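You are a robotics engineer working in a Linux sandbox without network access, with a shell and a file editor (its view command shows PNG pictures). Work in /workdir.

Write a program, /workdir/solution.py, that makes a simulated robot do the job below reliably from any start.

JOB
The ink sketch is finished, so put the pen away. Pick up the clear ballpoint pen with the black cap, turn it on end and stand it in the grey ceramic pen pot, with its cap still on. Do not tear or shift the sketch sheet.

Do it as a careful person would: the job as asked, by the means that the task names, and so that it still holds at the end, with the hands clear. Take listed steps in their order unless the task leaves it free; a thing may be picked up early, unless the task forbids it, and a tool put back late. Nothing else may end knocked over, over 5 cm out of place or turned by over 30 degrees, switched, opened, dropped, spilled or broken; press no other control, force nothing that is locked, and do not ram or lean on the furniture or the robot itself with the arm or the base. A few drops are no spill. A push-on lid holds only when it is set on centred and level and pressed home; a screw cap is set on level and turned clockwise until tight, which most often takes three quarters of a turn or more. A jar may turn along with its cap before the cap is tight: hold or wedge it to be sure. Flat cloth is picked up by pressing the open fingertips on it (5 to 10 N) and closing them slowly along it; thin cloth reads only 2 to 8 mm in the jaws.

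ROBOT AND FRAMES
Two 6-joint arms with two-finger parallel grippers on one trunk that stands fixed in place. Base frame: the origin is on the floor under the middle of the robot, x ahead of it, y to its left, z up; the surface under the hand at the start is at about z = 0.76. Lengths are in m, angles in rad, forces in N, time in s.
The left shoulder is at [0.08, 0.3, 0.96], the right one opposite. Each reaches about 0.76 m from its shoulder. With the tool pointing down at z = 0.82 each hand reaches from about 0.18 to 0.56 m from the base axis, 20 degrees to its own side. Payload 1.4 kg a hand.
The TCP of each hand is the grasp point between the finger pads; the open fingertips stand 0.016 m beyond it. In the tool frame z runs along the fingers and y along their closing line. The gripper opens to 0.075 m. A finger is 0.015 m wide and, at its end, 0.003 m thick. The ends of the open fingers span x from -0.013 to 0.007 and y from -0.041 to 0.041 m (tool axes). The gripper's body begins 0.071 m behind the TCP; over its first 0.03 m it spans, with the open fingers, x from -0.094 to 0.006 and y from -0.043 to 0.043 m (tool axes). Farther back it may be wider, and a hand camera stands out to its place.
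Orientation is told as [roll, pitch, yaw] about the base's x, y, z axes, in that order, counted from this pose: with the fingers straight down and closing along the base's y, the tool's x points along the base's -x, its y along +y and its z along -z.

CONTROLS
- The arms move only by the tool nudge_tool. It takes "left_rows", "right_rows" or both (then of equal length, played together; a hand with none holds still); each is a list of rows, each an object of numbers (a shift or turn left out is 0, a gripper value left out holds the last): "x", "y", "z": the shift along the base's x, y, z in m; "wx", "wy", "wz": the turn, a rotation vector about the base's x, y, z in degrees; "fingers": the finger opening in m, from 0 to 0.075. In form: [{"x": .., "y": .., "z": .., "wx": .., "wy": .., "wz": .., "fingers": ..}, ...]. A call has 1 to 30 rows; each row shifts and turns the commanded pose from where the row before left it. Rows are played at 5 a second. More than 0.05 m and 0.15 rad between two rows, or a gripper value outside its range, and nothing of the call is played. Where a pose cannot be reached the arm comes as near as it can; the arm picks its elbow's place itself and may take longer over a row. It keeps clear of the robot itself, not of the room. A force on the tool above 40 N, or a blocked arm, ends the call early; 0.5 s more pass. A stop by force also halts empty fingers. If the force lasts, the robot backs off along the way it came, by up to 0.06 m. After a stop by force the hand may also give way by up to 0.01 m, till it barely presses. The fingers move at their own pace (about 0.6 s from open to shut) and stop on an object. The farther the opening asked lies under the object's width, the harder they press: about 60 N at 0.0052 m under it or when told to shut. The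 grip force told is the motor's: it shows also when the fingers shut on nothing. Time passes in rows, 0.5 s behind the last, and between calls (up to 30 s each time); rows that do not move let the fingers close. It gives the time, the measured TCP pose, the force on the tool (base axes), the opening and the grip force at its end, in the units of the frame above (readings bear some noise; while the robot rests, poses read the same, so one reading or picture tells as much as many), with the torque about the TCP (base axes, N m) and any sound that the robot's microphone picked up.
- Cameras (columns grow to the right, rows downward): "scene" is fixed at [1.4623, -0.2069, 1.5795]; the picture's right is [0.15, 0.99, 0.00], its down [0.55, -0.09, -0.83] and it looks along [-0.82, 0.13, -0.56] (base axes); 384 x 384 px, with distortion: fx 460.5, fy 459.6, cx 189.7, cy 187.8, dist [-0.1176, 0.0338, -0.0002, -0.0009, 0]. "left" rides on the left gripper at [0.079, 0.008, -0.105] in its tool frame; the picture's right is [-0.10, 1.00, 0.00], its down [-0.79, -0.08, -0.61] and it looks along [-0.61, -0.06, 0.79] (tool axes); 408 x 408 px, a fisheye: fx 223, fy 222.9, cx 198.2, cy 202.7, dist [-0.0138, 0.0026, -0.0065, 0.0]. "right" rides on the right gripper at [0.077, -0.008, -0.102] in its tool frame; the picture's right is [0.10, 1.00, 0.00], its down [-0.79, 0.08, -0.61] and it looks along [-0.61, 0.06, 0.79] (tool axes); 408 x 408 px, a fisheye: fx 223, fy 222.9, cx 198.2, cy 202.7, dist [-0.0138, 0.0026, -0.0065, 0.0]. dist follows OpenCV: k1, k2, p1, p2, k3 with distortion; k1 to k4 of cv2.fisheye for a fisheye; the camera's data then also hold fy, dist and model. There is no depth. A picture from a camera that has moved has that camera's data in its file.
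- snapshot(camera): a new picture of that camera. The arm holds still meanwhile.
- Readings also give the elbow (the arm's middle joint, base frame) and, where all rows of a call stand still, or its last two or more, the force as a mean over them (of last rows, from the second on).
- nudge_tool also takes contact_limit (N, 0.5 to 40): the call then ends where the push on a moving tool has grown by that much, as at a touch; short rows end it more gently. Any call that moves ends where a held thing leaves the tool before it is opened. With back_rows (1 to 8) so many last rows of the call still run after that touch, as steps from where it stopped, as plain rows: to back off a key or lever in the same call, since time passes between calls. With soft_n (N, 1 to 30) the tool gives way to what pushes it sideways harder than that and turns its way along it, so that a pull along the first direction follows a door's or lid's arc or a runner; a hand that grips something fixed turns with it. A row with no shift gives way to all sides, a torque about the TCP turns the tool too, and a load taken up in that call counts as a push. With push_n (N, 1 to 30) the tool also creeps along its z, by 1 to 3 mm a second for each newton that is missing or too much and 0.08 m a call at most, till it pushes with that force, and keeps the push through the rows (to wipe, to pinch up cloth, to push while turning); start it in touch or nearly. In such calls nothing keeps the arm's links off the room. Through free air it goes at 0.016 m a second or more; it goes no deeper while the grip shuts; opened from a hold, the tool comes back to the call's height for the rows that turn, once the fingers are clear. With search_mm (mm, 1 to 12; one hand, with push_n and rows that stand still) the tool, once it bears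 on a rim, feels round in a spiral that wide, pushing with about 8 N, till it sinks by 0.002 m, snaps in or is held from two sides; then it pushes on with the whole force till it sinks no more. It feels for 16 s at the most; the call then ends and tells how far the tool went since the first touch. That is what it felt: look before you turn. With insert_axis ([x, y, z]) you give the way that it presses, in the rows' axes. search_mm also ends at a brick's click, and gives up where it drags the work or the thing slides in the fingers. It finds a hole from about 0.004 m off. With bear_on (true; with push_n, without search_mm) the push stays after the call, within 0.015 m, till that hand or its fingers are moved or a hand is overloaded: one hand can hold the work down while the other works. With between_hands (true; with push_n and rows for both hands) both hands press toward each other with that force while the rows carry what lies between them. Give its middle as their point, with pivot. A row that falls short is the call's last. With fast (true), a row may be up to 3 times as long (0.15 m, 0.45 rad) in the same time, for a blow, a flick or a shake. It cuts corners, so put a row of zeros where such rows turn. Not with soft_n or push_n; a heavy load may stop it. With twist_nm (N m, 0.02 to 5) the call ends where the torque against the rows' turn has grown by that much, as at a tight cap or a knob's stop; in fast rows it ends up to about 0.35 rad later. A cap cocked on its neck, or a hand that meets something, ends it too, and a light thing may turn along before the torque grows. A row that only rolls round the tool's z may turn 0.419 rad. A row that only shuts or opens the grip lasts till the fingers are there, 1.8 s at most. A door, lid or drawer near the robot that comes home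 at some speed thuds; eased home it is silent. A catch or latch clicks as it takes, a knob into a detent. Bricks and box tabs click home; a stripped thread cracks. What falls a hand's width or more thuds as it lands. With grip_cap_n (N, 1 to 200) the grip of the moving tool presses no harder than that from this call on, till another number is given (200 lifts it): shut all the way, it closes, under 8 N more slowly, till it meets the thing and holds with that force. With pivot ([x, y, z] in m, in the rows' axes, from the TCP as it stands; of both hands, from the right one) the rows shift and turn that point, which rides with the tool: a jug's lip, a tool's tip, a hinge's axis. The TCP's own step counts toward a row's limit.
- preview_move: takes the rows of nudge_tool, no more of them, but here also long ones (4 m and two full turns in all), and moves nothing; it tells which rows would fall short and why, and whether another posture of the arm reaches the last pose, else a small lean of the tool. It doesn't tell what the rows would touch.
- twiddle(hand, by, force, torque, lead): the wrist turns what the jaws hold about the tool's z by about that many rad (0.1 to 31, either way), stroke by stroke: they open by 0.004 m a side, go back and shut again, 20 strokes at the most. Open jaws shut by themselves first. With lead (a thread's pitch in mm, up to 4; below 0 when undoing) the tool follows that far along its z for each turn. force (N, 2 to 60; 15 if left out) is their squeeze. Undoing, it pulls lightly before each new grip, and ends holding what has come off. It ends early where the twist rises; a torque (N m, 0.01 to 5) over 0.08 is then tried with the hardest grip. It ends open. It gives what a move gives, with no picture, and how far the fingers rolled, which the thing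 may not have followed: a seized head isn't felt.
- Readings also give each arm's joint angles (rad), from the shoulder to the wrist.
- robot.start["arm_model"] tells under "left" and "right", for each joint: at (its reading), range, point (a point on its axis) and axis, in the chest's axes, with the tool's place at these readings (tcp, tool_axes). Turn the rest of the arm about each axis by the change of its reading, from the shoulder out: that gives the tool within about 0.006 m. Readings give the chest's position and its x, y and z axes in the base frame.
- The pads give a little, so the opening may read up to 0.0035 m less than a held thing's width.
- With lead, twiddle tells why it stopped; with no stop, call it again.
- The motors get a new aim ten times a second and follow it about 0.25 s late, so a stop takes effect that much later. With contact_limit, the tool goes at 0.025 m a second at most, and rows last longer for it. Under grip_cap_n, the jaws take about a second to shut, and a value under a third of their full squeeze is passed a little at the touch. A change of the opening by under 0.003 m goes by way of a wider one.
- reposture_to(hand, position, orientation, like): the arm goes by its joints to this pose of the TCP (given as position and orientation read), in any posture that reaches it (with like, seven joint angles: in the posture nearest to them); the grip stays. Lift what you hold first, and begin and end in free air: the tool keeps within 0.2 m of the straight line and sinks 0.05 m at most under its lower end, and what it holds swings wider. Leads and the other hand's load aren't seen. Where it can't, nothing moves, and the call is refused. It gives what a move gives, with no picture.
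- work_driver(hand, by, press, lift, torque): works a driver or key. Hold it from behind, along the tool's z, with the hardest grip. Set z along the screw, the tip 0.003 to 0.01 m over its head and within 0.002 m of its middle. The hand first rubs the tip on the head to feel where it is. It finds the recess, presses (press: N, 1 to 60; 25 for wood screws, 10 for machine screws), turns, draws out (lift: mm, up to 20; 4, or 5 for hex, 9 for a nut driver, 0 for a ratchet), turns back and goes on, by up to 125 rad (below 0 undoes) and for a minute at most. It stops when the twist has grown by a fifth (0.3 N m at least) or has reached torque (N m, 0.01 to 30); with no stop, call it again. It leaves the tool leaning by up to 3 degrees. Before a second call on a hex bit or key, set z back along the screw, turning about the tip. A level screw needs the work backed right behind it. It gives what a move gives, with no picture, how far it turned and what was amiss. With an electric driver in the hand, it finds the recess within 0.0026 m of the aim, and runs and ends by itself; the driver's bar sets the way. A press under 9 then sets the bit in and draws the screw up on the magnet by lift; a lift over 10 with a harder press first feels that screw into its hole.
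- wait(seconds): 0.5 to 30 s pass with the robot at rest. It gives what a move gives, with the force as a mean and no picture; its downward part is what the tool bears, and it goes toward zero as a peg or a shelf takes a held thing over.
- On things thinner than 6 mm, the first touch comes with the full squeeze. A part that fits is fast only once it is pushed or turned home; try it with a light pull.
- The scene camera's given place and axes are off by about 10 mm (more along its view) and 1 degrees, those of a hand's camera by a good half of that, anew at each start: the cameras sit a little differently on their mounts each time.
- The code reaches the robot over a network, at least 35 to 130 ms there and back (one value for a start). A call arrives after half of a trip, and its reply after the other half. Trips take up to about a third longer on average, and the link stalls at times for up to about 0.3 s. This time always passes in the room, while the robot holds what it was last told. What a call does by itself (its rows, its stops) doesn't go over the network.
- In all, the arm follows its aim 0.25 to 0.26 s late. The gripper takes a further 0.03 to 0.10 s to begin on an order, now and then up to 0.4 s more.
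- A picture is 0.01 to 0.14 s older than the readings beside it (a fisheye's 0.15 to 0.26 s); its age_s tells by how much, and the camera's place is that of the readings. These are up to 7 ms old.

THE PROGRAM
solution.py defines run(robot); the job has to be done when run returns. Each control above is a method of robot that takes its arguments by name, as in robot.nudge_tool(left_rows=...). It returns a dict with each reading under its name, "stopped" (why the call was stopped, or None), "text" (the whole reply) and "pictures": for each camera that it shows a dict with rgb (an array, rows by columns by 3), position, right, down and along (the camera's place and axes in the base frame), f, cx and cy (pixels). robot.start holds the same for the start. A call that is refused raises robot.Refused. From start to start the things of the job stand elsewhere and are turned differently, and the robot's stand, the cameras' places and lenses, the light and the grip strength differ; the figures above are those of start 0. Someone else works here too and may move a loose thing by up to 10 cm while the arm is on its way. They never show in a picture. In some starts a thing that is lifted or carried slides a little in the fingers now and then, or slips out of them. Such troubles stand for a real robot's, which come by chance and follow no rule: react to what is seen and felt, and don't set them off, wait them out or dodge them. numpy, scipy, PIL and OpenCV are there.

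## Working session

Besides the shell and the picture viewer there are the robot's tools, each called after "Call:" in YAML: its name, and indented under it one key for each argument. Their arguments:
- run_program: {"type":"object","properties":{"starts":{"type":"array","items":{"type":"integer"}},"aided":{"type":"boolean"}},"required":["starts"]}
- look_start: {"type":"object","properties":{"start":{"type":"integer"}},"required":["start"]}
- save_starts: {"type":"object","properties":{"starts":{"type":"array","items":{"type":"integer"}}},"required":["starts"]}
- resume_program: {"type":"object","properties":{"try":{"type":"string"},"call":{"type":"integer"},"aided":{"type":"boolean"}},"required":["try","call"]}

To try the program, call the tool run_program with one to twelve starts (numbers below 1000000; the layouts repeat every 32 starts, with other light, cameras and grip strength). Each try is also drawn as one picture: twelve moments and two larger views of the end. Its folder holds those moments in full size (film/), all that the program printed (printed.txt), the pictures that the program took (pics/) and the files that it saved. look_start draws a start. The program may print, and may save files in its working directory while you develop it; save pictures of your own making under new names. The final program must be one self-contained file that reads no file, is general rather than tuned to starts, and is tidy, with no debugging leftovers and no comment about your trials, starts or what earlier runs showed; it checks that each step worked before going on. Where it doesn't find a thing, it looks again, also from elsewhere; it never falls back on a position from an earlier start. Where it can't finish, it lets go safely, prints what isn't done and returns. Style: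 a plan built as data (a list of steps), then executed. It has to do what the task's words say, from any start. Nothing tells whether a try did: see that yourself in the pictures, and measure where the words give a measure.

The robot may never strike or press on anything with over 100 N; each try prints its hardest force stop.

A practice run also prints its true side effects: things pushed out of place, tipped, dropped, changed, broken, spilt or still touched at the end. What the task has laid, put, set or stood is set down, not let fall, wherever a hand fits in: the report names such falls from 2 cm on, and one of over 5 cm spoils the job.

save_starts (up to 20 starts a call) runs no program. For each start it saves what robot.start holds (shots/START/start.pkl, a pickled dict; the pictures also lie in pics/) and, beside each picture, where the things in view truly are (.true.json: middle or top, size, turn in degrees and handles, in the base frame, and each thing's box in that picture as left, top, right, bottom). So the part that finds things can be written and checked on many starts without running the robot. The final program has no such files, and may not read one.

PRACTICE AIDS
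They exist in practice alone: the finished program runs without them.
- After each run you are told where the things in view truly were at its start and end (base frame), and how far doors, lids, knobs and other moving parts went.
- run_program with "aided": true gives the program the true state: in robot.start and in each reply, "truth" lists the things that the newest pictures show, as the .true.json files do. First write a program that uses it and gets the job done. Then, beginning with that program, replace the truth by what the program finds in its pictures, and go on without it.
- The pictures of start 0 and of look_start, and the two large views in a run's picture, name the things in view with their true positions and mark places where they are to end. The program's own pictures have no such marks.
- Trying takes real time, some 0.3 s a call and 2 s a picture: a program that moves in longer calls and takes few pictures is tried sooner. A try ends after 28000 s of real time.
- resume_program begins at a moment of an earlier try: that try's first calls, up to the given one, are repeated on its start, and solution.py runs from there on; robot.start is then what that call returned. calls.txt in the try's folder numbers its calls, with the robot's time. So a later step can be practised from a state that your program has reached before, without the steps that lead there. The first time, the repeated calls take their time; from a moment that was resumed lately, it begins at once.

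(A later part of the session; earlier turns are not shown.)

Call:
run_program:
  starts: [7,8,9,10,11,12]
  aided: true

```text
start 7: the program ran to its end; ended at 490 s after 413 calls; force stops 0; side effects: magnet was pushed out of place; picture: runs/011_start7/film.png
truly, at the start (base frame, m): ballpoint pen middle [0.512, 0.141, 0.765], turned -51.0 degrees; pen pot middle [0.475, -0.31, 0.805], turned 47.0 degrees; model stand middle [0.519, 0.639, 0.43], turned 0.0 degrees; curtain ring middle [0.405, 0.435, 0.839], slid to 0.0 (shut 0.0, open -0.15); curtain ring middle [0.345, 0.435, 0.839], slid to -0.0 (shut 0.0, open -0.094); curtain ring middle [0.485, 0.435, 0.839], slid to 0.0 (shut 0.0, open -0.226); curtain ring middle [0.303, 0.435, 0.839], slid to -0.0 (shut 0.0, open -0.056); pen cap middle [0.484, 0.207, 0.766], turned -50.0 degrees; block magnet middle [0.46, 0.19, 0.763], turned 3.0 degrees; curtain ring middle [0.26, 0.435, 0.839], slid to -0.0 (shut 0.0, open -0.017); wing nut middle [0.333, -0.12, 0.816], turned 0.0 degrees; washer middle [0.333, -0.12, 0.804], turned 0.0 degrees; washer middle [0.333, -0.12, 0.802], turned 0.0 degrees; hex lock nut middle [0.333, -0.12, 0.797], turned 0.0 degrees; block magnet middle [0.464, -0.137, 0.763], turned 24.0 degrees; curtain ring middle [0.568, 0.435, 0.839], slid to 0.0 (shut 0.0, open -0.305)
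truly, at the end (base frame, m): ballpoint pen middle [0.464, -0.311, 0.826], turned -48.0 degrees; pen pot middle [0.475, -0.31, 0.805], turned 47.0 degrees; model stand middle [0.519, 0.639, 0.43], turned 0.0 degrees; pen cap middle [0.427, -0.304, 0.887], turned -48.0 degrees; curtain ring middle [0.345, 0.435, 0.839], slid to -0.0 (shut 0.0, open -0.094); curtain ring middle [0.405, 0.435, 0.839], slid to 0.0 (shut 0.0, open -0.15); curtain ring middle [0.485, 0.435, 0.839], slid to 0.0 (shut 0.0, open -0.226); wing nut middle [0.333, -0.12, 0.816], turned 0.0 degrees; washer middle [0.333, -0.12, 0.804], turned 0.0 degrees; washer middle [0.333, -0.12, 0.802], turned 0.0 degrees; hex lock nut middle [0.333, -0.12, 0.797], turned 0.0 degrees; block magnet middle [0.46, 0.189, 0.763], turned 3.0 degrees; curtain ring middle [0.568, 0.435, 0.839], slid to 0.0 (shut 0.0, open -0.305); block magnet middle [0.464, -0.137, 0.763], turned 24.0 degrees; model turntable middle [0.45, 0.699, 0.901], turned to 0.0 degrees (shut 0.0, open 90.0); block magnet middle [0.456, 0.029, 0.764], turned 141.0 degrees
truly, parts that move: curtain ring slides from 0 (shut) to -150 (open) mm: 0 at the start, 0 to 0 on the way, 0 at the end; curtain ring slides from 0 (shut) to -94 (open) mm: -0 at the start, -0 to -0 on the way, -0 at the end; curtain ring slides from 0 (shut) to -226 (open) mm: 0 at the start, 0 to 0 on the way, 0 at the end; curtain ring slides from 0 (shut) to -56 (open) mm: -0 at the start, -0 to -0 on the way, -0 at the end; curtain ring slides from 0 (shut) to -17 (open) mm: -0 at the start, -0 to -0 on the way, -0 at the end; curtain ring slides from 0 (shut) to -305 (open) mm: 0 at the start, 0 to 0 on the way, 0 at the end; curtain ring slides from 0 (shut) to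 -379 (open) mm: 0 at the start, 0 to 0 on the way, 0 at the end; curtain ring slides from 0 (shut) to -439 (open) mm: 0 at the start, 0 to 0 on the way, 0 at the end
setback: the pen does not go into the pot
setback: the pen does not go into the pot
done: the pen stands in the pot

start 8: the program ran to its end; ended at 194 s after 154 calls; force stops 0; side effects: none; picture: runs/011_start8/film.png
truly, at the start (base frame, m): ballpoint pen middle [0.562, 0.141, 0.765], turned -51.0 degrees; pen pot middle [0.653, -0.222, 0.805], turned 100.0 degrees; model stand middle [0.569, 0.639, 0.43], turned 0.0 degrees; curtain ring middle [0.395, 0.435, 0.839], slid to -0.0 (shut 0.0, open -0.094); curtain ring middle [0.353, 0.435, 0.839], slid to -0.0 (shut 0.0, open -0.056); curtain ring middle [0.455, 0.435, 0.839], slid to 0.0 (shut 0.0, open -0.15); curtain ring middle [0.31, 0.435, 0.839], slid to -0.0 (shut 0.0, open -0.017); wing nut middle [0.383, -0.12, 0.816], turned 0.0 degrees; washer middle [0.383, -0.12, 0.804], turned 0.0 degrees; washer middle [0.383, -0.12, 0.802], turned 0.0 degrees; hex lock nut middle [0.383, -0.12, 0.797], turned 0.0 degrees; block magnet middle [0.51, 0.19, 0.763], turned 3.0 degrees; pen cap middle [0.534, 0.207, 0.766], turned -50.0 degrees; block magnet middle [0.514, -0.137, 0.763], turned 24.0 degrees; block magnet middle [0.507, 0.031, 0.763], turned 76.0 degrees; curtain ring middle [0.696, 0.435, 0.839], slid to 0.0 (shut 0.0, open -0.379)
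truly, at the end (base frame, m): ballpoint pen middle [0.644, -0.228, 0.826], turned -112.0 degrees; pen pot middle [0.653, -0.222, 0.805], turned 100.0 degrees; model stand middle [0.569, 0.639, 0.43], turned 0.0 degrees; curtain ring middle [0.31, 0.435, 0.839], slid to -0.0 (shut 0.0, open -0.017); curtain ring middle [0.353, 0.435, 0.839], slid to -0.0 (shut 0.0, open -0.056); curtain ring middle [0.395, 0.435, 0.839], slid to -0.0 (shut 0.0, open -0.094); curtain ring middle [0.455, 0.435, 0.839], slid to 0.0 (shut 0.0, open -0.15); wing nut middle [0.383, -0.12, 0.816], turned 0.0 degrees; curtain ring middle [0.535, 0.435, 0.839], slid to 0.0 (shut 0.0, open -0.226); washer middle [0.383, -0.12, 0.804], turned 0.0 degrees; washer middle [0.383, -0.12, 0.802], turned 0.0 degrees; hex lock nut middle [0.383, -0.12, 0.797], turned 0.0 degrees; pen cap middle [0.611, -0.246, 0.887], turned -112.0 degrees; block magnet middle [0.514, -0.137, 0.763], turned 24.0 degrees; block magnet middle [0.508, 0.031, 0.763], turned 76.0 degrees
truly, parts that move: curtain ring slides from 0 (shut) to -94 (open) mm: -0 at the start, -0 to -0 on the way, -0 at the end; curtain ring slides from 0 (shut) to -56 (open) mm: -0 at the start, -0 to -0 on the way, -0 at the end; curtain ring slides from 0 (shut) to -150 (open) mm: 0 at the start, 0 to 0 on the way, 0 at the end; curtain ring slides from 0 (shut) to -17 (open) mm: -0 at the start, -0 to -0 on the way, -0 at the end; curtain ring slides from 0 (shut) to -379 (open) mm: 0 at the start, 0 to 0 on the way, 0 at the end; model turntable turns from 0 (shut) to 90 (open) degrees: 0 at the start, 0 to 0 on the way, 0 at the end; curtain ring slides from 0 (shut) to -226 (open) mm: 0 at the start, 0 to 0 on the way, 0 at the end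; curtain ring slides from 0 (shut) to -305 (open) mm: 0 at the start, 0 to 0 on the way, 0 at the end
done: the pen stands in the pot

start 9: the program ran to its end; ended at 212 s after 154 calls; force stops 0; side effects: none; picture: runs/011_start9/film.png
truly, at the start (base frame, m): ballpoint pen middle [0.512, 0.091, 0.765], turned -51.0 degrees; pen pot middle [0.482, -0.375, 0.805], turned 1.0 degrees; model stand middle [0.519, 0.589, 0.43], turned 0.0 degrees; curtain ring middle [0.405, 0.385, 0.839], slid to 0.0 (shut 0.0, open -0.15); curtain ring middle [0.345, 0.385, 0.839], slid to -0.0 (shut 0.0, open -0.094); curtain ring middle [0.303, 0.385, 0.839], slid to -0.0 (shut 0.0, open -0.056); wing nut middle [0.333, -0.17, 0.816], turned 0.0 degrees; curtain ring middle [0.26, 0.385, 0.839], slid to -0.0 (shut 0.0, open -0.017); washer middle [0.333, -0.17, 0.804], turned 0.0 degrees; washer middle [0.333, -0.17, 0.802], turned 0.0 degrees; hex lock nut middle [0.333, -0.17, 0.797], turned 0.0 degrees; block magnet middle [0.464, -0.187, 0.763], turned 24.0 degrees; curtain ring middle [0.568, 0.385, 0.839], slid to 0.0 (shut 0.0, open -0.305); pen cap middle [0.484, 0.157, 0.766], turned -50.0 degrees; block magnet middle [0.46, 0.14, 0.763], turned 3.0 degrees; curtain ring middle [0.646, 0.385, 0.839], slid to 0.0 (shut 0.0, open -0.379)
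truly, at the end (base frame, m): ballpoint pen middle [0.485, -0.385, 0.826], turned 19.0 degrees; pen pot middle [0.482, -0.375, 0.805], turned 1.0 degrees; model stand middle [0.519, 0.589, 0.43], turned 0.0 degrees; curtain ring middle [0.405, 0.385, 0.839], slid to 0.0 (shut 0.0, open -0.15); pen cap middle [0.495, -0.422, 0.887], turned 19.0 degrees; curtain ring middle [0.485, 0.385, 0.839], slid to 0.0 (shut 0.0, open -0.226); wing nut middle [0.333, -0.17, 0.816], turned 0.0 degrees; block magnet middle [0.464, -0.187, 0.763], turned 24.0 degrees; block magnet middle [0.46, 0.139, 0.763], turned 3.0 degrees; pebble middle [0.495, 0.615, 0.917], turned 40.0 degrees; model turntable middle [0.45, 0.649, 0.901], turned to 0.0 degrees (shut 0.0, open 90.0); plaster cube middle [0.42, 0.685, 0.937], turned 25.0 degrees; block magnet middle [0.458, -0.019, 0.763], turned 76.0 degrees; plaster wedge middle [0.714, 0.502, 0.897], turned 15.0 degrees; bud vase middle [0.66, 0.59, 0.935], turned 0.0 degrees
truly, parts that move: curtain ring slides from 0 (shut) to -150 (open) mm: 0 at the start, 0 to 0 on the way, 0 at the end; curtain ring slides from 0 (shut) to -94 (open) mm: -0 at the start, -0 to -0 on the way, -0 at the end; curtain ring slides from 0 (shut) to -56 (open) mm: -0 at the start, -0 to -0 on the way, -0 at the end; curtain ring slides from 0 (shut) to -17 (open) mm: -0 at the start, -0 to -0 on the way, -0 at the end; curtain ring slides from 0 (shut) to -305 (open) mm: 0 at the start, 0 to 0 on the way, 0 at the end; curtain ring slides from 0 (shut) to -379 (open) mm: 0 at the start, 0 to 0 on the way, 0 at the end; curtain ring slides from 0 (shut) to -226 (open) mm: 0 at the start, 0 to 0 on the way, 0 at the end; model turntable turns from 0 (shut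) to 90 (open) degrees: 0 at the start, 0 to 0 on the way, 0 at the end
done: the pen stands in the pot

start 10: the program ran to its end; ended at 214 s after 157 calls; force stops 0; side effects: none; picture: runs/011_start10/film.png
truly, at the start (base frame, m): ballpoint pen middle [0.562, 0.141, 0.765], turned -51.0 degrees; pen pot middle [0.464, -0.223, 0.805], turned 158.0 degrees; model stand middle [0.569, 0.639, 0.43], turned 0.0 degrees; curtain ring middle [0.395, 0.435, 0.839], slid to -0.0 (shut 0.0, open -0.094); curtain ring middle [0.353, 0.435, 0.839], slid to -0.0 (shut 0.0, open -0.056); curtain ring middle [0.455, 0.435, 0.839], slid to 0.0 (shut 0.0, open -0.15); curtain ring middle [0.31, 0.435, 0.839], slid to -0.0 (shut 0.0, open -0.017); wing nut middle [0.383, -0.12, 0.816], turned 0.0 degrees; block magnet middle [0.51, 0.19, 0.763], turned 3.0 degrees; washer middle [0.383, -0.12, 0.804], turned 0.0 degrees; washer middle [0.383, -0.12, 0.802], turned 0.0 degrees; pen cap middle [0.534, 0.207, 0.766], turned -50.0 degrees; hex lock nut middle [0.383, -0.12, 0.797], turned 0.0 degrees; block magnet middle [0.514, -0.137, 0.763], turned 24.0 degrees; curtain ring middle [0.618, 0.435, 0.839], slid to 0.0 (shut 0.0, open -0.305); block magnet middle [0.507, 0.031, 0.763], turned 76.0 degrees
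truly, at the end (base frame, m): ballpoint pen middle [0.454, -0.219, 0.826], turned 155.0 degrees; pen pot middle [0.464, -0.223, 0.805], turned 158.0 degrees; model stand middle [0.569, 0.639, 0.43], turned 0.0 degrees; pen cap middle [0.416, -0.216, 0.887], turned 155.0 degrees; curtain ring middle [0.31, 0.435, 0.839], slid to -0.0 (shut 0.0, open -0.017); curtain ring middle [0.353, 0.435, 0.839], slid to -0.0 (shut 0.0, open -0.056); curtain ring middle [0.395, 0.435, 0.839], slid to -0.0 (shut 0.0, open -0.094); curtain ring middle [0.455, 0.435, 0.839], slid to 0.0 (shut 0.0, open -0.15); wing nut middle [0.383, -0.12, 0.816], turned 0.0 degrees; curtain ring middle [0.535, 0.435, 0.839], slid to 0.0 (shut 0.0, open -0.226); washer middle [0.383, -0.12, 0.804], turned 0.0 degrees; washer middle [0.383, -0.12, 0.802], turned 0.0 degrees; hex lock nut middle [0.383, -0.12, 0.797], turned 0.0 degrees; block magnet middle [0.514, -0.137, 0.763], turned 24.0 degrees; pebble middle [0.545, 0.665, 0.917], turned 40.0 degrees; model turntable middle [0.5, 0.699, 0.901], turned to 0.0 degrees (shut 0.0, open 90.0)
truly, parts that move: curtain ring slides from 0 (shut) to -94 (open) mm: -0 at the start, -0 to -0 on the way, -0 at the end; curtain ring slides from 0 (shut) to -56 (open) mm: -0 at the start, -0 to -0 on the way, -0 at the end; curtain ring slides from 0 (shut) to -150 (open) mm: 0 at the start, 0 to 0 on the way, 0 at the end; curtain ring slides from 0 (shut) to -17 (open) mm: -0 at the start, -0 to -0 on the way, -0 at the end; curtain ring slides from 0 (shut) to -305 (open) mm: 0 at the start, 0 to 0 on the way, 0 at the end; curtain ring slides from 0 (shut) to -226 (open) mm: 0 at the start, 0 to 0 on the way, 0 at the end; model turntable turns from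 0 (shut) to 90 (open) degrees: 0 at the start, 0 to 0 on the way, 0 at the end; curtain ring slides from 0 (shut) to -379 (open) mm: 0 at the start, 0 to 0 on the way, 0 at the end
done: the pen stands in the pot

start 11: the program ran to its end; ended at 211 s after 156 calls; force stops 0; side effects: none; picture: runs/011_start11/film.png
truly, at the start (base frame, m): ballpoint pen middle [0.512, 0.091, 0.765], turned -51.0 degrees; pen pot middle [0.58, -0.283, 0.805], turned -150.0 degrees; model stand middle [0.519, 0.589, 0.43], turned 0.0 degrees; curtain ring middle [0.405, 0.385, 0.839], slid to 0.0 (shut 0.0, open -0.15); curtain ring middle [0.345, 0.385, 0.839], slid to -0.0 (shut 0.0, open -0.094); curtain ring middle [0.485, 0.385, 0.839], slid to 0.0 (shut 0.0, open -0.226); curtain ring middle [0.303, 0.385, 0.839], slid to -0.0 (shut 0.0, open -0.056); wing nut middle [0.333, -0.17, 0.816], turned 0.0 degrees; curtain ring middle [0.26, 0.385, 0.839], slid to -0.0 (shut 0.0, open -0.017); washer middle [0.333, -0.17, 0.804], turned 0.0 degrees; washer middle [0.333, -0.17, 0.802], turned 0.0 degrees; hex lock nut middle [0.333, -0.17, 0.797], turned 0.0 degrees; block magnet middle [0.464, -0.187, 0.763], turned 24.0 degrees; curtain ring middle [0.568, 0.385, 0.839], slid to 0.0 (shut 0.0, open -0.305); pen cap middle [0.484, 0.157, 0.766], turned -50.0 degrees; block magnet middle [0.46, 0.14, 0.763], turned 3.0 degrees
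truly, at the end (base frame, m): ballpoint pen middle [0.569, -0.283, 0.826], turned -110.0 degrees; pen pot middle [0.58, -0.283, 0.805], turned -150.0 degrees; model stand middle [0.519, 0.589, 0.43], turned 0.0 degrees; curtain ring middle [0.303, 0.385, 0.839], slid to -0.0 (shut 0.0, open -0.056); curtain ring middle [0.345, 0.385, 0.839], slid to -0.0 (shut 0.0, open -0.094); curtain ring middle [0.405, 0.385, 0.839], slid to 0.0 (shut 0.0, open -0.15); curtain ring middle [0.485, 0.385, 0.839], slid to 0.0 (shut 0.0, open -0.226); pen cap middle [0.532, -0.289, 0.887], turned -110.0 degrees; wing nut middle [0.333, -0.17, 0.816], turned 0.0 degrees; hex lock nut middle [0.333, -0.17, 0.797], turned 0.0 degrees; block magnet middle [0.464, -0.187, 0.763], turned 24.0 degrees; block magnet middle [0.46, 0.139, 0.763], turned 3.0 degrees; pebble middle [0.495, 0.615, 0.917], turned 40.0 degrees; model turntable middle [0.45, 0.649, 0.901], turned to 0.0 degrees (shut 0.0, open 90.0); block magnet middle [0.458, -0.019, 0.763], turned 76.0 degrees; plaster wedge middle [0.714, 0.502, 0.897], turned 15.0 degrees
truly, parts that move: curtain ring slides from 0 (shut) to -150 (open) mm: 0 at the start, 0 to 0 on the way, 0 at the end; curtain ring slides from 0 (shut) to -94 (open) mm: -0 at the start, -0 to -0 on the way, -0 at the end; curtain ring slides from 0 (shut) to -226 (open) mm: 0 at the start, 0 to 0 on the way, 0 at the end; curtain ring slides from 0 (shut) to -56 (open) mm: -0 at the start, -0 to -0 on the way, -0 at the end; curtain ring slides from 0 (shut) to -17 (open) mm: -0 at the start, -0 to -0 on the way, -0 at the end; curtain ring slides from 0 (shut) to -305 (open) mm: 0 at the start, 0 to 0 on the way, 0 at the end; model turntable turns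 from 0 (shut) to 90 (open) degrees: 0 at the start, 0 to 0 on the way, 0 at the end; curtain ring slides from 0 (shut) to -379 (open) mm: 0 at the start, 0 to 0 on the way, 0 at the end
done: the pen stands in the pot

start 12: the program ran to its end; ended at 198 s after 156 calls; force stops 0; side effects: none; picture: runs/011_start12/film.png
truly, at the start (base frame, m): ballpoint pen middle [0.462, 0.141, 0.765], turned -51.0 degrees; pen pot middle [0.51, -0.233, 0.805], turned 53.0 degrees; model stand middle [0.469, 0.639, 0.43], turned 0.0 degrees; curtain ring middle [0.435, 0.435, 0.839], slid to 0.0 (shut 0.0, open -0.226); curtain ring middle [0.355, 0.435, 0.839], slid to 0.0 (shut 0.0, open -0.15); pen cap middle [0.434, 0.207, 0.766], turned -50.0 degrees; block magnet middle [0.41, 0.19, 0.763], turned 3.0 degrees; curtain ring middle [0.295, 0.435, 0.839], slid to -0.0 (shut 0.0, open -0.094); curtain ring middle [0.253, 0.435, 0.839], slid to -0.0 (shut 0.0, open -0.056); block magnet middle [0.414, -0.137, 0.763], turned 24.0 degrees; wing nut middle [0.283, -0.12, 0.816], turned 0.0 degrees; washer middle [0.283, -0.12, 0.804], turned 0.0 degrees; washer middle [0.283, -0.12, 0.802], turned 0.0 degrees; hex lock nut middle [0.283, -0.12, 0.797], turned 0.0 degrees; curtain ring middle [0.596, 0.435, 0.839], slid to 0.0 (shut 0.0, open -0.379); push pin middle [0.645, 0.197, 0.773], turned 0.0 degrees
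truly, at the end (base frame, m): ballpoint pen middle [0.5, -0.231, 0.826], turned 160.0 degrees; pen pot middle [0.51, -0.233, 0.805], turned 53.0 degrees; model stand middle [0.469, 0.639, 0.43], turned 0.0 degrees; curtain ring middle [0.355, 0.435, 0.839], slid to 0.0 (shut 0.0, open -0.15); pen cap middle [0.462, -0.227, 0.887], turned 160.0 degrees; curtain ring middle [0.435, 0.435, 0.839], slid to 0.0 (shut 0.0, open -0.226); curtain ring middle [0.518, 0.435, 0.839], slid to 0.0 (shut 0.0, open -0.305); wing nut middle [0.283, -0.12, 0.816], turned 0.0 degrees; washer middle [0.283, -0.12, 0.804], turned 0.0 degrees; washer middle [0.283, -0.12, 0.802], turned 0.0 degrees; hex lock nut middle [0.283, -0.12, 0.797], turned 0.0 degrees; block magnet middle [0.41, 0.19, 0.763], turned 3.0 degrees; plaster wedge middle [0.664, 0.552, 0.897], turned 15.0 degrees; push pin middle [0.645, 0.197, 0.773], turned 0.0 degrees; bud vase middle [0.61, 0.64, 0.935], turned 0.0 degrees; push pin middle [0.646, -0.145, 0.773], turned 0.0 degrees
truly, parts that move: curtain ring slides from 0 (shut) to -226 (open) mm: 0 at the start, 0 to 0 on the way, 0 at the end; curtain ring slides from 0 (shut) to -150 (open) mm: 0 at the start, 0 to 0 on the way, 0 at the end; curtain ring slides from 0 (shut) to -94 (open) mm: -0 at the start, -0 to -0 on the way, -0 at the end; curtain ring slides from 0 (shut) to -56 (open) mm: -0 at the start, -0 to -0 on the way, -0 at the end; curtain ring slides from 0 (shut) to -379 (open) mm: 0 at the start, 0 to 0 on the way, 0 at the end; curtain ring slides from 0 (shut) to -439 (open) mm: 0 at the start, 0 to 0 on the way, 0 at the end; curtain ring slides from 0 (shut) to -305 (open) mm: 0 at the start, 0 to 0 on the way, 0 at the end;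 model turntable turns from 0 (shut) to 90 (open) degrees: 0 at the start, 0 to 0 on the way, 0 at the end
done: the pen stands in the pot
```

```bash
cd /workdir && python dev/track.py 011_start7 | cut -c1-170; grep -h "enters\|place\|standing\|pot seen" runs/011_start7/notes.txt | cut -c1-150; grep -h "enters\|standing\|floor\|entry" runs/011_start{8,9,10,11,12}/notes.txt; python - <<'EOF'
import pickle
L=pickle.load(open('runs/011_start7/log.pkl','rb')); last=None
for i,(n,k,o) in enumerate(L):
    for t in o.get('truth',[]):
        if t['name']=='block magnet' and abs(t['centre'][1]-0.03)<0.03:
            s=(t['centre'],t['yaw'])
            if s!=last: print(i,s); last=s
EOF
```

```text
== 011_start7
[0] POT [ 0.475 -0.31   0.805]
[0] PEN [0.512 0.141 0.765] [0.484 0.207 0.766] | pick: left hand | table error 2.5
[45] held l tip(tool) [-89.  -5.  33.] ang 11 tip [0.533 0.076 0.796] w 0.0064 | lay: left hand
[47] held l tip(tool) [-89.  -0.  35.] ang 13 tip [ 0.535 -0.003  0.812] w 0.0064 | lay error 3.2
[68] PEN [0.478 0.029 0.767] [0.419 0.07  0.766] | pick: right hand
[73] PEN [0.477 0.028 0.765] [0.422 0.073 0.765] | table error -0.8
[103] PEN [0.479 0.03  0.765] [0.419 0.069 0.765]
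[106] held r tip(tool) [ 78. -12.  44.] ang 21 tip [ 0.529 -0.026  0.796] w 0.0064 | stand: right hand
[109] held r tip(tool) [77. -4. 45.] ang 27 tip [ 0.37  -0.315  0.903] w 0.0065
[112] held r tip(tool) [71. -3. 45.] ang 28 tip [ 0.408 -0.306  0.841] w 0.0064
[133] held r tip(tool) [69. -2. 44.] ang 28 tip [ 0.481 -0.309  0.82 ] w 0.0064 | entry blocked False off [  3.   1. -27.] | enters: inside 0.00 (28) before -0.02 (17) of
[153] held r tip(tool) [70. -3. 45.] ang 28 tip [ 0.479 -0.311  0.821] w 0.0064 | entry blocked False off [  1.   1. -26.] | enters: inside 0.02 (31) before -0.00 (13) of
[172] held r tip(tool) [70. -2. 43.] ang 27 tip [ 0.476 -0.311  0.822] w 0.0064 | entry blocked False off [  1.  -1. -25.] | enters: inside 0.02 (32) before -0.02 (10) of
[175] held r tip(tool) [107.  -2.  58.] ang 23 tip [0.345 0.195 0.817] w 0.0064 | lay error 0.4
[198] PEN [0.386 0.138 0.765] [0.424 0.077 0.765] | pick: right hand | table error -0.0
[234] held r tip(tool) [109.  -3.  54.] ang 21 tip [0.339 0.193 0.795] w 0.0065 | stand: right hand
[236] held r tip(tool) [77. -2. 41.] ang 27 tip [ 0.384 -0.308  0.905] w 0.0066
[239] held r tip(tool) [72. -4. 39.] ang 26 tip [ 0.399 -0.309  0.843] w 0.0066
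[258] held r tip(tool) [71. -2. 40.] ang 27 tip [ 0.475 -0.309  0.819] w 0.0066 | entry blocked False off [  2.   1. -28.] | enters: inside 0.02 (27) before -0.00 (19) of
[279] held r tip(tool) [72. -2. 38.] ang 26 tip [ 0.473 -0.311  0.822] w 0.0066 | entry blocked False off [  2.  -0. -25.] | enters: inside 0.01 (32) before 0.01 (10) off
[298] held r tip(tool) [72. -2. 38.] ang 26 tip [ 0.471 -0.311  0.822] w 0.0066 | entry blocked False off [  0.  -1. -24.] | enters: inside 0.03 (31) before 0.00 (12) off
[301] held r tip(tool) [107.  -1.  52.] ang 21 tip [0.346 0.194 0.821] w 0.0065 | lay error -1.5
[323] PEN [0.386 0.135 0.765] [0.423 0.074 0.765] | pick: right hand | table error -0.3
[360] held r tip(tool) [108.  -2.  53.] ang 21 tip [0.34  0.191 0.796] w 0.0067 | stand: right hand
[362] held r tip(tool) [76. -1. 42.] ang 27 tip [ 0.387 -0.306  0.904] w 0.0067
[365] held r tip(tool) [72. -3. 40.] ang 26 tip [ 0.402 -0.308  0.843] w 0.0067
[385] held r tip(tool) [70. -2. 39.] ang 27 tip [ 0.474 -0.31   0.819] w 0.0067 | entry blocked False off [ -0.   0. -30.] | enters: inside 0.39 (20) before -0.02 (28) of
[407] held r tip(tool) [69. -2. 40.] ang 27 tip [ 0.483 -0.31   0.764] w 0.0067 | confirm: right hand
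[412] PEN [ 0.464 -0.311  0.826] [ 0.427 -0.304  0.887] | standing (0.89, np.float64(0.73)) | park: right hand | done: the pen stands in the pot
[45]    {'place': Pen(mouth=array([0.432, 0.056, 0.765]), heading=np.float64(-0.5235987755982988), score=1.0)}
[109]   pot seen (array([ 0.471, -0.306,  0.822]), 0.88)
[112]   pot seen (array([ 0.479, -0.308,  0.821]), 0.85)
[133]   pot seen (array([ 0.477, -0.308,  0.823]), 0.78)
[133]   enters: inside 0.00 (28) before -0.02 (17) off 0.0000
[153]   pot seen (array([ 0.476, -0.309,  0.823]), 0.79)
[153]   enters: inside 0.02 (31) before -0.00 (13) off 0.0005
[172]   pot seen (array([ 0.475, -0.309,  0.823]), 0.79)
[172]   enters: inside 0.02 (32) before -0.02 (10) off 0.0000
[173]    {'place': Pen(mouth=array([0.416, 0.072, 0.765]), heading=np.float64(2.0943951023931953), score=1.0)}
[236]   pot seen (array([ 0.468, -0.307,  0.825]), 0.88)
[239]   pot seen (array([ 0.478, -0.308,  0.82 ]), 0.85)
[258]   pot seen (array([ 0.477, -0.309,  0.824]), 0.78)
[258]   enters: inside 0.02 (27) before -0.00 (19) off 0.0000
[279]   pot seen (array([ 0.476, -0.309,  0.823]), 0.8)
[279]   enters: inside 0.01 (32) before 0.01 (10) off 0.0010
[298]   pot seen (array([ 0.476, -0.308,  0.823]), 0.8)
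[298]   enters: inside 0.03 (31) before 0.00 (12) off 0.0005
[299]    {'place': Pen(mouth=array([0.416, 0.072, 0.765]), heading=np.float64(2.0943951023931953), score=1.0)}
[362]   pot seen (array([ 0.469, -0.308,  0.825]), 0.86)
[365]   pot seen (array([ 0.478, -0.308,  0.821]), 0.85)
[385]   pot seen (array([ 0.478, -0.309,  0.825]), 0.8)
[385]   enters: inside 0.39 (20) before -0.02 (28) off -0.0005
[412]   standing (0.89, np.float64(0.73))
[128]   entry blocked False off [  0.  -2. -28.]
[128]   enters: inside 0.57 (24) before -0.02 (22) off -0.0005
[147]   floor [ 4. -2. -0.]
[153]   standing (0.95, np.float64(0.7))
[128]   entry blocked False off [ -2.  -4. -25.]
[128]   enters: inside 0.35 (21) before -0.01 (21) off 0.0000
[147]   floor [ 3. -5.  0.]
[153]   standing (0.97, np.float64(0.67))
[131]   entry blocked False off [  4.   2. -25.]
[131]   enters: inside 0.49 (27) before 0.01 (15) off 0.0015
[150]   floor [10.  3.  1.]
[156]   standing (0.88, np.float64(0.72))
[131]   entry blocked False off [  1.  -3. -23.]
[131]   enters: inside 0.34 (25) before -0.00 (15) off -0.0005
[149]   floor [ 5. -3.  1.]
[155]   standing (0.98, np.float64(0.75))
[131]   entry blocked False off [  1.   1. -22.]
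[131]   enters: inside 0.34 (31) before -0.01 (7) off 0.0000
[149]   floor [5. 2. 2.]
[155]   standing (0.96, np.float64(0.87))
7 ([0.457, 0.031, 0.763], 76.0)
30 ([0.458, 0.031, 0.763], 76.0)
66 ([0.451, 0.02, 0.763], 80.0)
67 ([0.457, 0.03, 0.763], 100.0)
104 ([0.457, 0.031, 0.764], 151.0)
105 ([0.456, 0.029, 0.764], 141.0)
```

```bash
cd /workdir; ls; ls src dev; wc -l src/*; cat src/a_head.py src/b_view.py src/c_pen.py
```

```text
dev
pics
runs
shots
solution.py
src
start0
dev:
base.py
build.sh
calls.py
cam.py
data.py
e1.py
e2.py
e3.py
e4.py
h.png
kin.py
m0.png
m1.png
m2.png
m3.png
mont.py
rec.py
show.py
summ.py
t_enter.py
t_map.py
t_plan.py
t_rel.py
t_route.py
t_stand.py
t_survey.py
track.py
vis.py
x1.py

src:
a_head.py
b_view.py
c_pen.py
d_pot.py
d_qcheck.py
e_table.py
f_arm.py
g_plan.py
h_job.py
   64 src/a_head.py
  110 src/b_view.py
  105 src/c_pen.py
  100 src/d_pot.py
   45 src/d_qcheck.py
   48 src/e_table.py
  199 src/f_arm.py
  135 src/g_plan.py
  279 src/h_job.py
 1085 total
"""Stand the capped ballpoint pen in the pen pot.

The hands look the table over, a plan is built as a list of steps, and the steps are run.
Where no single hand can both take the pen and reach the pot, the plan has one hand lay the
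pen on a free spot of the table from which it is taken again. Every step checks its outcome;
after a setback the robot looks again and plans anew.
"""
from collections import namedtuple

import cv2
import numpy as np
from scipy import ndimage
from scipy.optimize import least_squares
from scipy.spatial.transform import Rotation

TABLE_Z = 0.76
UP = np.array([0.0, 0.0, 1.0])

PEN_AXIS_Z = TABLE_Z + 0.005
BARREL = 0.126                      # from the writing tip to the mouth of the cap
CAP = 0.038

POT_RADIUS = 0.034
POT_WALL = 0.004
POT_HEIGHT = 0.090
POT_DEPTH = 0.086

PINCH = 0.012                       # how far beyond the TCP a thing lying on the table is held
SHOULDER_Y = {"left": 0.3, "right": -0.3}

Pen = namedtuple("Pen", "mouth heading score")      # heading: from the cap toward the tip
Pot = namedtuple("Pot", "rim axis score")           # rim: the middle of the opening
Pose = namedtuple("Pose", "point yaw pitch")        # of the pinch; pitch swings the fingers off the camera's side
Grip = namedtuple("Grip", "to_tip tip_side lean")   # tip_side: the camera is over the tip, not over the cap
Step = namedtuple("Step", "action side details")


class Setback(Exception):
    """A step did not turn out as planned."""


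def level(angle):
    """The horizontal unit vector(s) at this azimuth."""
    angle = np.asarray(angle, float)
    return np.stack([np.cos(angle), np.sin(angle), np.zeros_like(angle)], -1)


def azimuth(vector):
    return np.arctan2(vector[..., 1], vector[..., 0])


def unit(vector):
    return vector / (np.linalg.norm(vector, axis=-1, keepdims=True) + 1e-12)


def wrap(angle):
    return (angle + np.pi) % (2 * np.pi) - np.pi


def grid(*axes):
    """Every combination of the given values, one flat array per axis."""
    return [a.ravel() for a in np.meshgrid(*axes, indexing="ij")]


# ---------------------------------------------------------------- pictures

class View:
    """One picture, with what is needed to look up points of the base frame in it."""

    def __init__(self, picture):
        rgb = cv2.GaussianBlur(np.asarray(picture["rgb"], np.float32), (0, 0), 0.5)
        self.place = np.array(picture["position"], float)
        self.axes = np.array([picture["right"], picture["down"], picture["along"]], float)
        self.focal = np.array([picture["f"], picture.get("fy", picture["f"])])
        self.centre = np.array([picture["cx"], picture["cy"]])
        self.dist = np.array(picture.get("dist", np.zeros(4)), float)
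        self.fisheye = picture.get("model") == "fisheye"
        self.light = np.log(rgb.max(axis=2) + 8)
        soft = cv2.GaussianBlur(rgb, (0, 0), 0.7)
        self.warmth = (soft[..., 0] - soft[..., 2]) / (soft[..., 0] + soft[..., 2] + 16)
        self.wood = np.clip((self.warmth - 0.2) / 0.08, 0, 1)
        wood_light = np.median(self.light[self.wood == 1]) if (self.wood == 1).any() else np.log(150)
        self.paper = np.clip((np.log(rgb[..., 2] + 8) - wood_light + 0.25) / 0.15, 0, 1)
        self.surface = cv2.morphologyEx(np.maximum(self.wood, self.paper).astype(np.float32),
                                        cv2.MORPH_CLOSE, np.ones((3, 3), np.uint8))
        self.clear = np.ones(rgb.shape[:2], np.float32)
        if self.fisheye:
            rows, columns = np.indices(self.clear.shape)
            radius = np.hypot(columns - self.centre[0], rows - self.centre[1])
            self.clear[radius > 1.02 * self.focal[0]] = 0

    def project(self, points):
        q = (np.asarray(points) - self.place) @ self.axes.T
        side = np.hypot(q[..., 0], q[..., 1]) + 1e-9
        angle = np.arctan2(side, q[..., 2])
        if self.fisheye:
            t, terms = np.minimum(angle, 1.4), self.dist[3::-1]
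        else:
            t, terms = np.tan(np.minimum(angle, 0.9)), self.dist[1::-1]
        radius = t * np.polyval(np.append(terms, 1.0), t * t)
        return self.centre + self.focal * q[..., :2] * (radius / side)[..., None]

    @staticmethod
    def read(layer, pixels):
        """A layer's values at (column, row) places; NaN outside the picture."""
        pixels = np.asarray(pixels)
        return ndimage.map_coordinates(layer, [pixels[..., 1], pixels[..., 0]], order=1, cval=np.nan)

    def sample(self, layer, points):
        """A layer's values at points of the base frame; NaN where they are out of sight."""
        pixels = self.project(points)
        return np.where(self.read(self.clear, pixels) > 0.5, self.read(layer, pixels), np.nan)

    def hide_gripper(self, tcp, axes, opening):
        """Mark the pixels that show the camera's own gripper."""
        gap = opening / 2
        finger = np.array([[0.002, gap, 0.018], [0.002, gap + 0.003, 0.018], [-0.013, gap, 0.012],
                           [0.007, gap + 0.024, -0.052], [0.007, gap + 0.024, -0.064],
                           [0.007, gap, -0.064], [-0.07, gap, -0.071], [-0.07, gap + 0.03, -0.071]])
        palm = np.array([[0.007, y, z] for y in (-0.07, -0.03, 0, 0.03, 0.07) for z in (-0.062, -0.14)])
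        body = np.zeros(self.clear.shape, np.uint8)
        for part in (finger, finger * [1, -1, 1], palm):
            pixels = self.project(tcp + part @ axes.T).round().astype(np.int32)
            cv2.fillConvexPoly(body, cv2.convexHull(pixels), 1)
        self.clear[cv2.dilate(body, np.ones((3, 3), np.uint8)) > 0] = 0


class Mount:
    """Where a hand's camera really sits, learned from the fingertips in its pictures."""

    SHIFTS = np.stack(grid(*[np.arange(-0.014, 0.0141, 0.001)] * 2, np.arange(-0.016, 0.0161, 0.002)), -1)
    SIGHT = np.array([[0, 1, 0], [0.85, 0, 0.53], [-0.53, 0, 0.85]])    # across and along the view
    PICTURES = 6

    def __init__(self):
        self.votes = np.zeros(len(self.SHIFTS))
        self.count = 0

    def learn(self, view, tcp, axes, opening):
        if self.count >= self.PICTURES or opening < 0.025:
            return
        gap = opening / 2
        share = np.linspace(0.05, 1, 6)[:, None]
        outer = (1 - share) * [0.002, gap + 0.002, 0.017] + share * [0.006, gap + 0.007, -0.012]
        inner = (1 - share) * [0.000, gap, 0.016] + share * [-0.026, gap, -0.004]
        outline = np.vstack([outer, inner, np.tile([0.002, gap + 0.001, 0.0175], (2, 1))])
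        outward = np.repeat([[0, 0.0009, 0], [0, -0.0009, 0], [0.001, 0, 0.001]], [6, 6, 2], axis=0)
        outline, outward = (np.vstack([p, p * [1, -1, 1]]) for p in (outline, outward))
        points = outline - (self.SHIFTS @ self.SIGHT)[:, None]
        outside, inside = (view.read(view.light, view.project(tcp + (points + side * outward) @ axes.T))
                           for side in (1, -1))
        self.votes += np.clip(np.nan_to_num(outside - inside), -0.3, 1.0).mean(axis=1)
        self.count += 1

    @property
    def shift(self):
        """From the camera's given place to its real one, in tool axes."""
        weight = np.clip(self.votes - 0.9 * self.votes.max(), 0, None)
        return weight @ self.SHIFTS @ self.SIGHT / (weight.sum() + 1e-9)


def table_points(step):
    """A square grid over the part of the table that the hands can reach."""
    x, y = np.meshgrid(np.arange(0.08, 0.92, step), np.arange(-0.68, 0.68, step), indexing="ij")
    return np.stack([x, y, np.full_like(x, TABLE_Z)], -1)


def seen_mean(values, least, otherwise=0.0):
    """The mean along the last axis, where at least that share of the values was in sight."""
    seen = np.isfinite(values)
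    mean = np.where(seen, values, 0).sum(-1) / np.maximum(seen.sum(-1), 1)
    return np.where(seen.mean(-1) >= least, mean, otherwise)


# ---------------------------------------------------------------- finding the pen

def valley(view, layer, points, sideways):
    """How much lower a layer is at the points than on the lower of their two sides."""
    return np.fmin(view.sample(layer, points + sideways), view.sample(layer, points - sideways)) \
        - view.sample(layer, points)


def pen_score(view, middles, headings, contrast=1.0):
    """0 to 1: is there a black cap at each middle, with a clear, inked barrel running on from it?"""
    along = level(headings)[:, None]
    across = level(headings + np.pi / 2)[:, None]
    middles = middles[:, None]
    pixel = np.linalg.norm(middles - view.place, axis=-1, keepdims=True) / view.focal[0]

    cap = middles + np.linspace(-0.014, 0.014, 5)[:, None] * along
    core = np.fmin(*(view.sample(view.light, cap + side * 0.002 * across) for side in (-1, 1)))
    flank = np.fmin(*(view.sample(view.light, cap + side * (0.008 + pixel) * across) for side in (-1, 1)))
    narrow = seen_mean(np.clip((flank - core) / (0.5 * contrast), 0, 1), 0.5)
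    beyond = view.sample(view.light, middles + np.array([-0.034, -0.030, 0.029, 0.033])[:, None] * along)
    short = seen_mean(np.clip((beyond - seen_mean(core, 0.1)[:, None]) / 0.5, 0, 1), 0.5)

    barrel = middles + np.linspace(0.042, 0.124, 18)[:, None] * along
    ink = valley(view, view.light, barrel, (0.002 + 1.3 * pixel) * across)
    grey = valley(view, view.warmth, barrel, (0.004 + 1.3 * pixel) * across)
    line = seen_mean(np.clip((np.maximum(ink, 0) / 0.25 + np.maximum(grey, 0) / 0.15) / contrast, 0, 1), 0.6)
    return narrow * (0.4 + 0.6 * short) * line


def lies_on_table(view, middle, heading):
    """0 to 1: is there wood or paper on both sides of such a pen?"""
    line = middle + np.linspace(-0.025, 0.14, 20)[:, None] * level(heading)
    sides = [view.sample(view.surface, line + side * 0.016 * level(heading + np.pi / 2)) for side in (-1, 1)]
    return float(np.clip((min(seen_mean(side, 0.25, 0.7) for side in sides) - 0.3) / 0.45, 0, 1))


def dark_spots(view, count):
    """The places on the table that look most like something small and black."""
    step = 0.002
    points = table_points(step) + (PEN_AXIS_Z - TABLE_Z) * UP
    offset = points - view.place
    light = view.sample(view.light, points)
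    seen = np.isfinite(light) & (np.hypot(offset[..., 0], offset[..., 1]) < -2.2 * offset[..., 2])
    light = np.where(seen, light, 0).astype(np.float32)
    closed = cv2.morphologyEx(light, cv2.MORPH_CLOSE, cv2.getStructuringElement(cv2.MORPH_ELLIPSE, (13, 13)))
    dark = ndimage.gaussian_filter(np.clip(closed - light, 0, 1.2) * seen, 0.005 / step)
    surface = ndimage.uniform_filter(np.where(seen, view.sample(view.surface, points), 0.5), 21)
    dark *= np.clip((surface - 0.3) / 0.35, 0, 1)
    peaks = (dark == ndimage.maximum_filter(dark, 7)) & (dark > 0.15)
    return points[peaks][np.argsort(-dark[peaks])[:count]]


def best_pen_near(view, middle, headings, forward, sideways, contrast=1.0):
    heading, a, b = grid(headings, forward, sideways)
    middles = middle + a[:, None] * level(heading) + b[:, None] * level(heading + np.pi / 2)
    scores = pen_score(view, middles, heading, contrast)
    best = np.argmax(scores)
    return middles[best], heading[best], scores[best]


def cap_middle(view, middle, heading):
    """Slide a cap's length along the pen to where it covers the dark stretch best."""
    along, across = level(heading), level(heading + np.pi / 2)
    stations = np.arange(-0.050, 0.0501, 0.001)
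    strip = middle + stations[:, None, None] * along + np.linspace(-0.002, 0.002, 5)[:, None] * across
    light = seen_mean(view.sample(view.light, strip), 0.5, np.nan)
    if np.isfinite(light).sum() < 40:
        return middle
    black, bright = np.nanpercentile(light, [20, 85])
    dark = np.nan_to_num(np.clip(2 - 4 * (light - black) / (bright - black + 0.01), -1, 1))
    cover = np.convolve(dark, np.hanning(round(CAP * 1000) + 18) ** 0.3, "same")
    return middle + stations[np.argmax(cover)] * along


def polish_pen(view, middle, heading):
    """The pen's exact place, from a rough one."""
    middle, heading, _ = best_pen_near(view, middle, heading + np.radians(np.arange(-3, 3.1, 0.75)),
                                       [-0.006, 0, 0.006], np.arange(-0.004, 0.0041, 0.001), 2.0)
    middle, heading, _ = best_pen_near(view, cap_middle(view, middle, heading),
                                       heading + np.radians(np.arange(-1.5, 1.6, 0.25)),
                                       [0], np.arange(-0.002, 0.0021, 0.0005), 4.0)
    score = float(pen_score(view, middle[None], np.array([heading]))[0])
    return Pen(middle + CAP / 2 * level(heading), wrap(heading), score)


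def find_pen(view, near=None):
    """The pen where it lies on the table, or None. A place where it was seen last is tried first."""
    if near is not None:
        middle, heading, _ = best_pen_near(
            view, near.mouth - CAP / 2 * level(near.heading), near.heading + np.radians(np.arange(-9, 9.1, 1.5)),
            np.arange(-0.036, 0.037, 0.009), np.arange(-0.03, 0.031, 0.002))
        pen = polish_pen(view, middle, heading)
        if pen.score > 0.5:
            return pen
    found = []
    for spot in dark_spots(view, 12):
        middle, heading, score = best_pen_near(view, spot, np.radians(np.arange(0, 360, 1.5)),
                                               [-0.008, 0, 0.008], [-0.003, 0, 0.003])
        if score > 0.2:
            pen = polish_pen(view, middle, heading)
            found.append(pen._replace(score=pen.score * lies_on_table(view, middle, heading)))
    pen = max(found, key=lambda p: p.score, default=None)
    return pen if pen and pen.score > 0.55 else None
```

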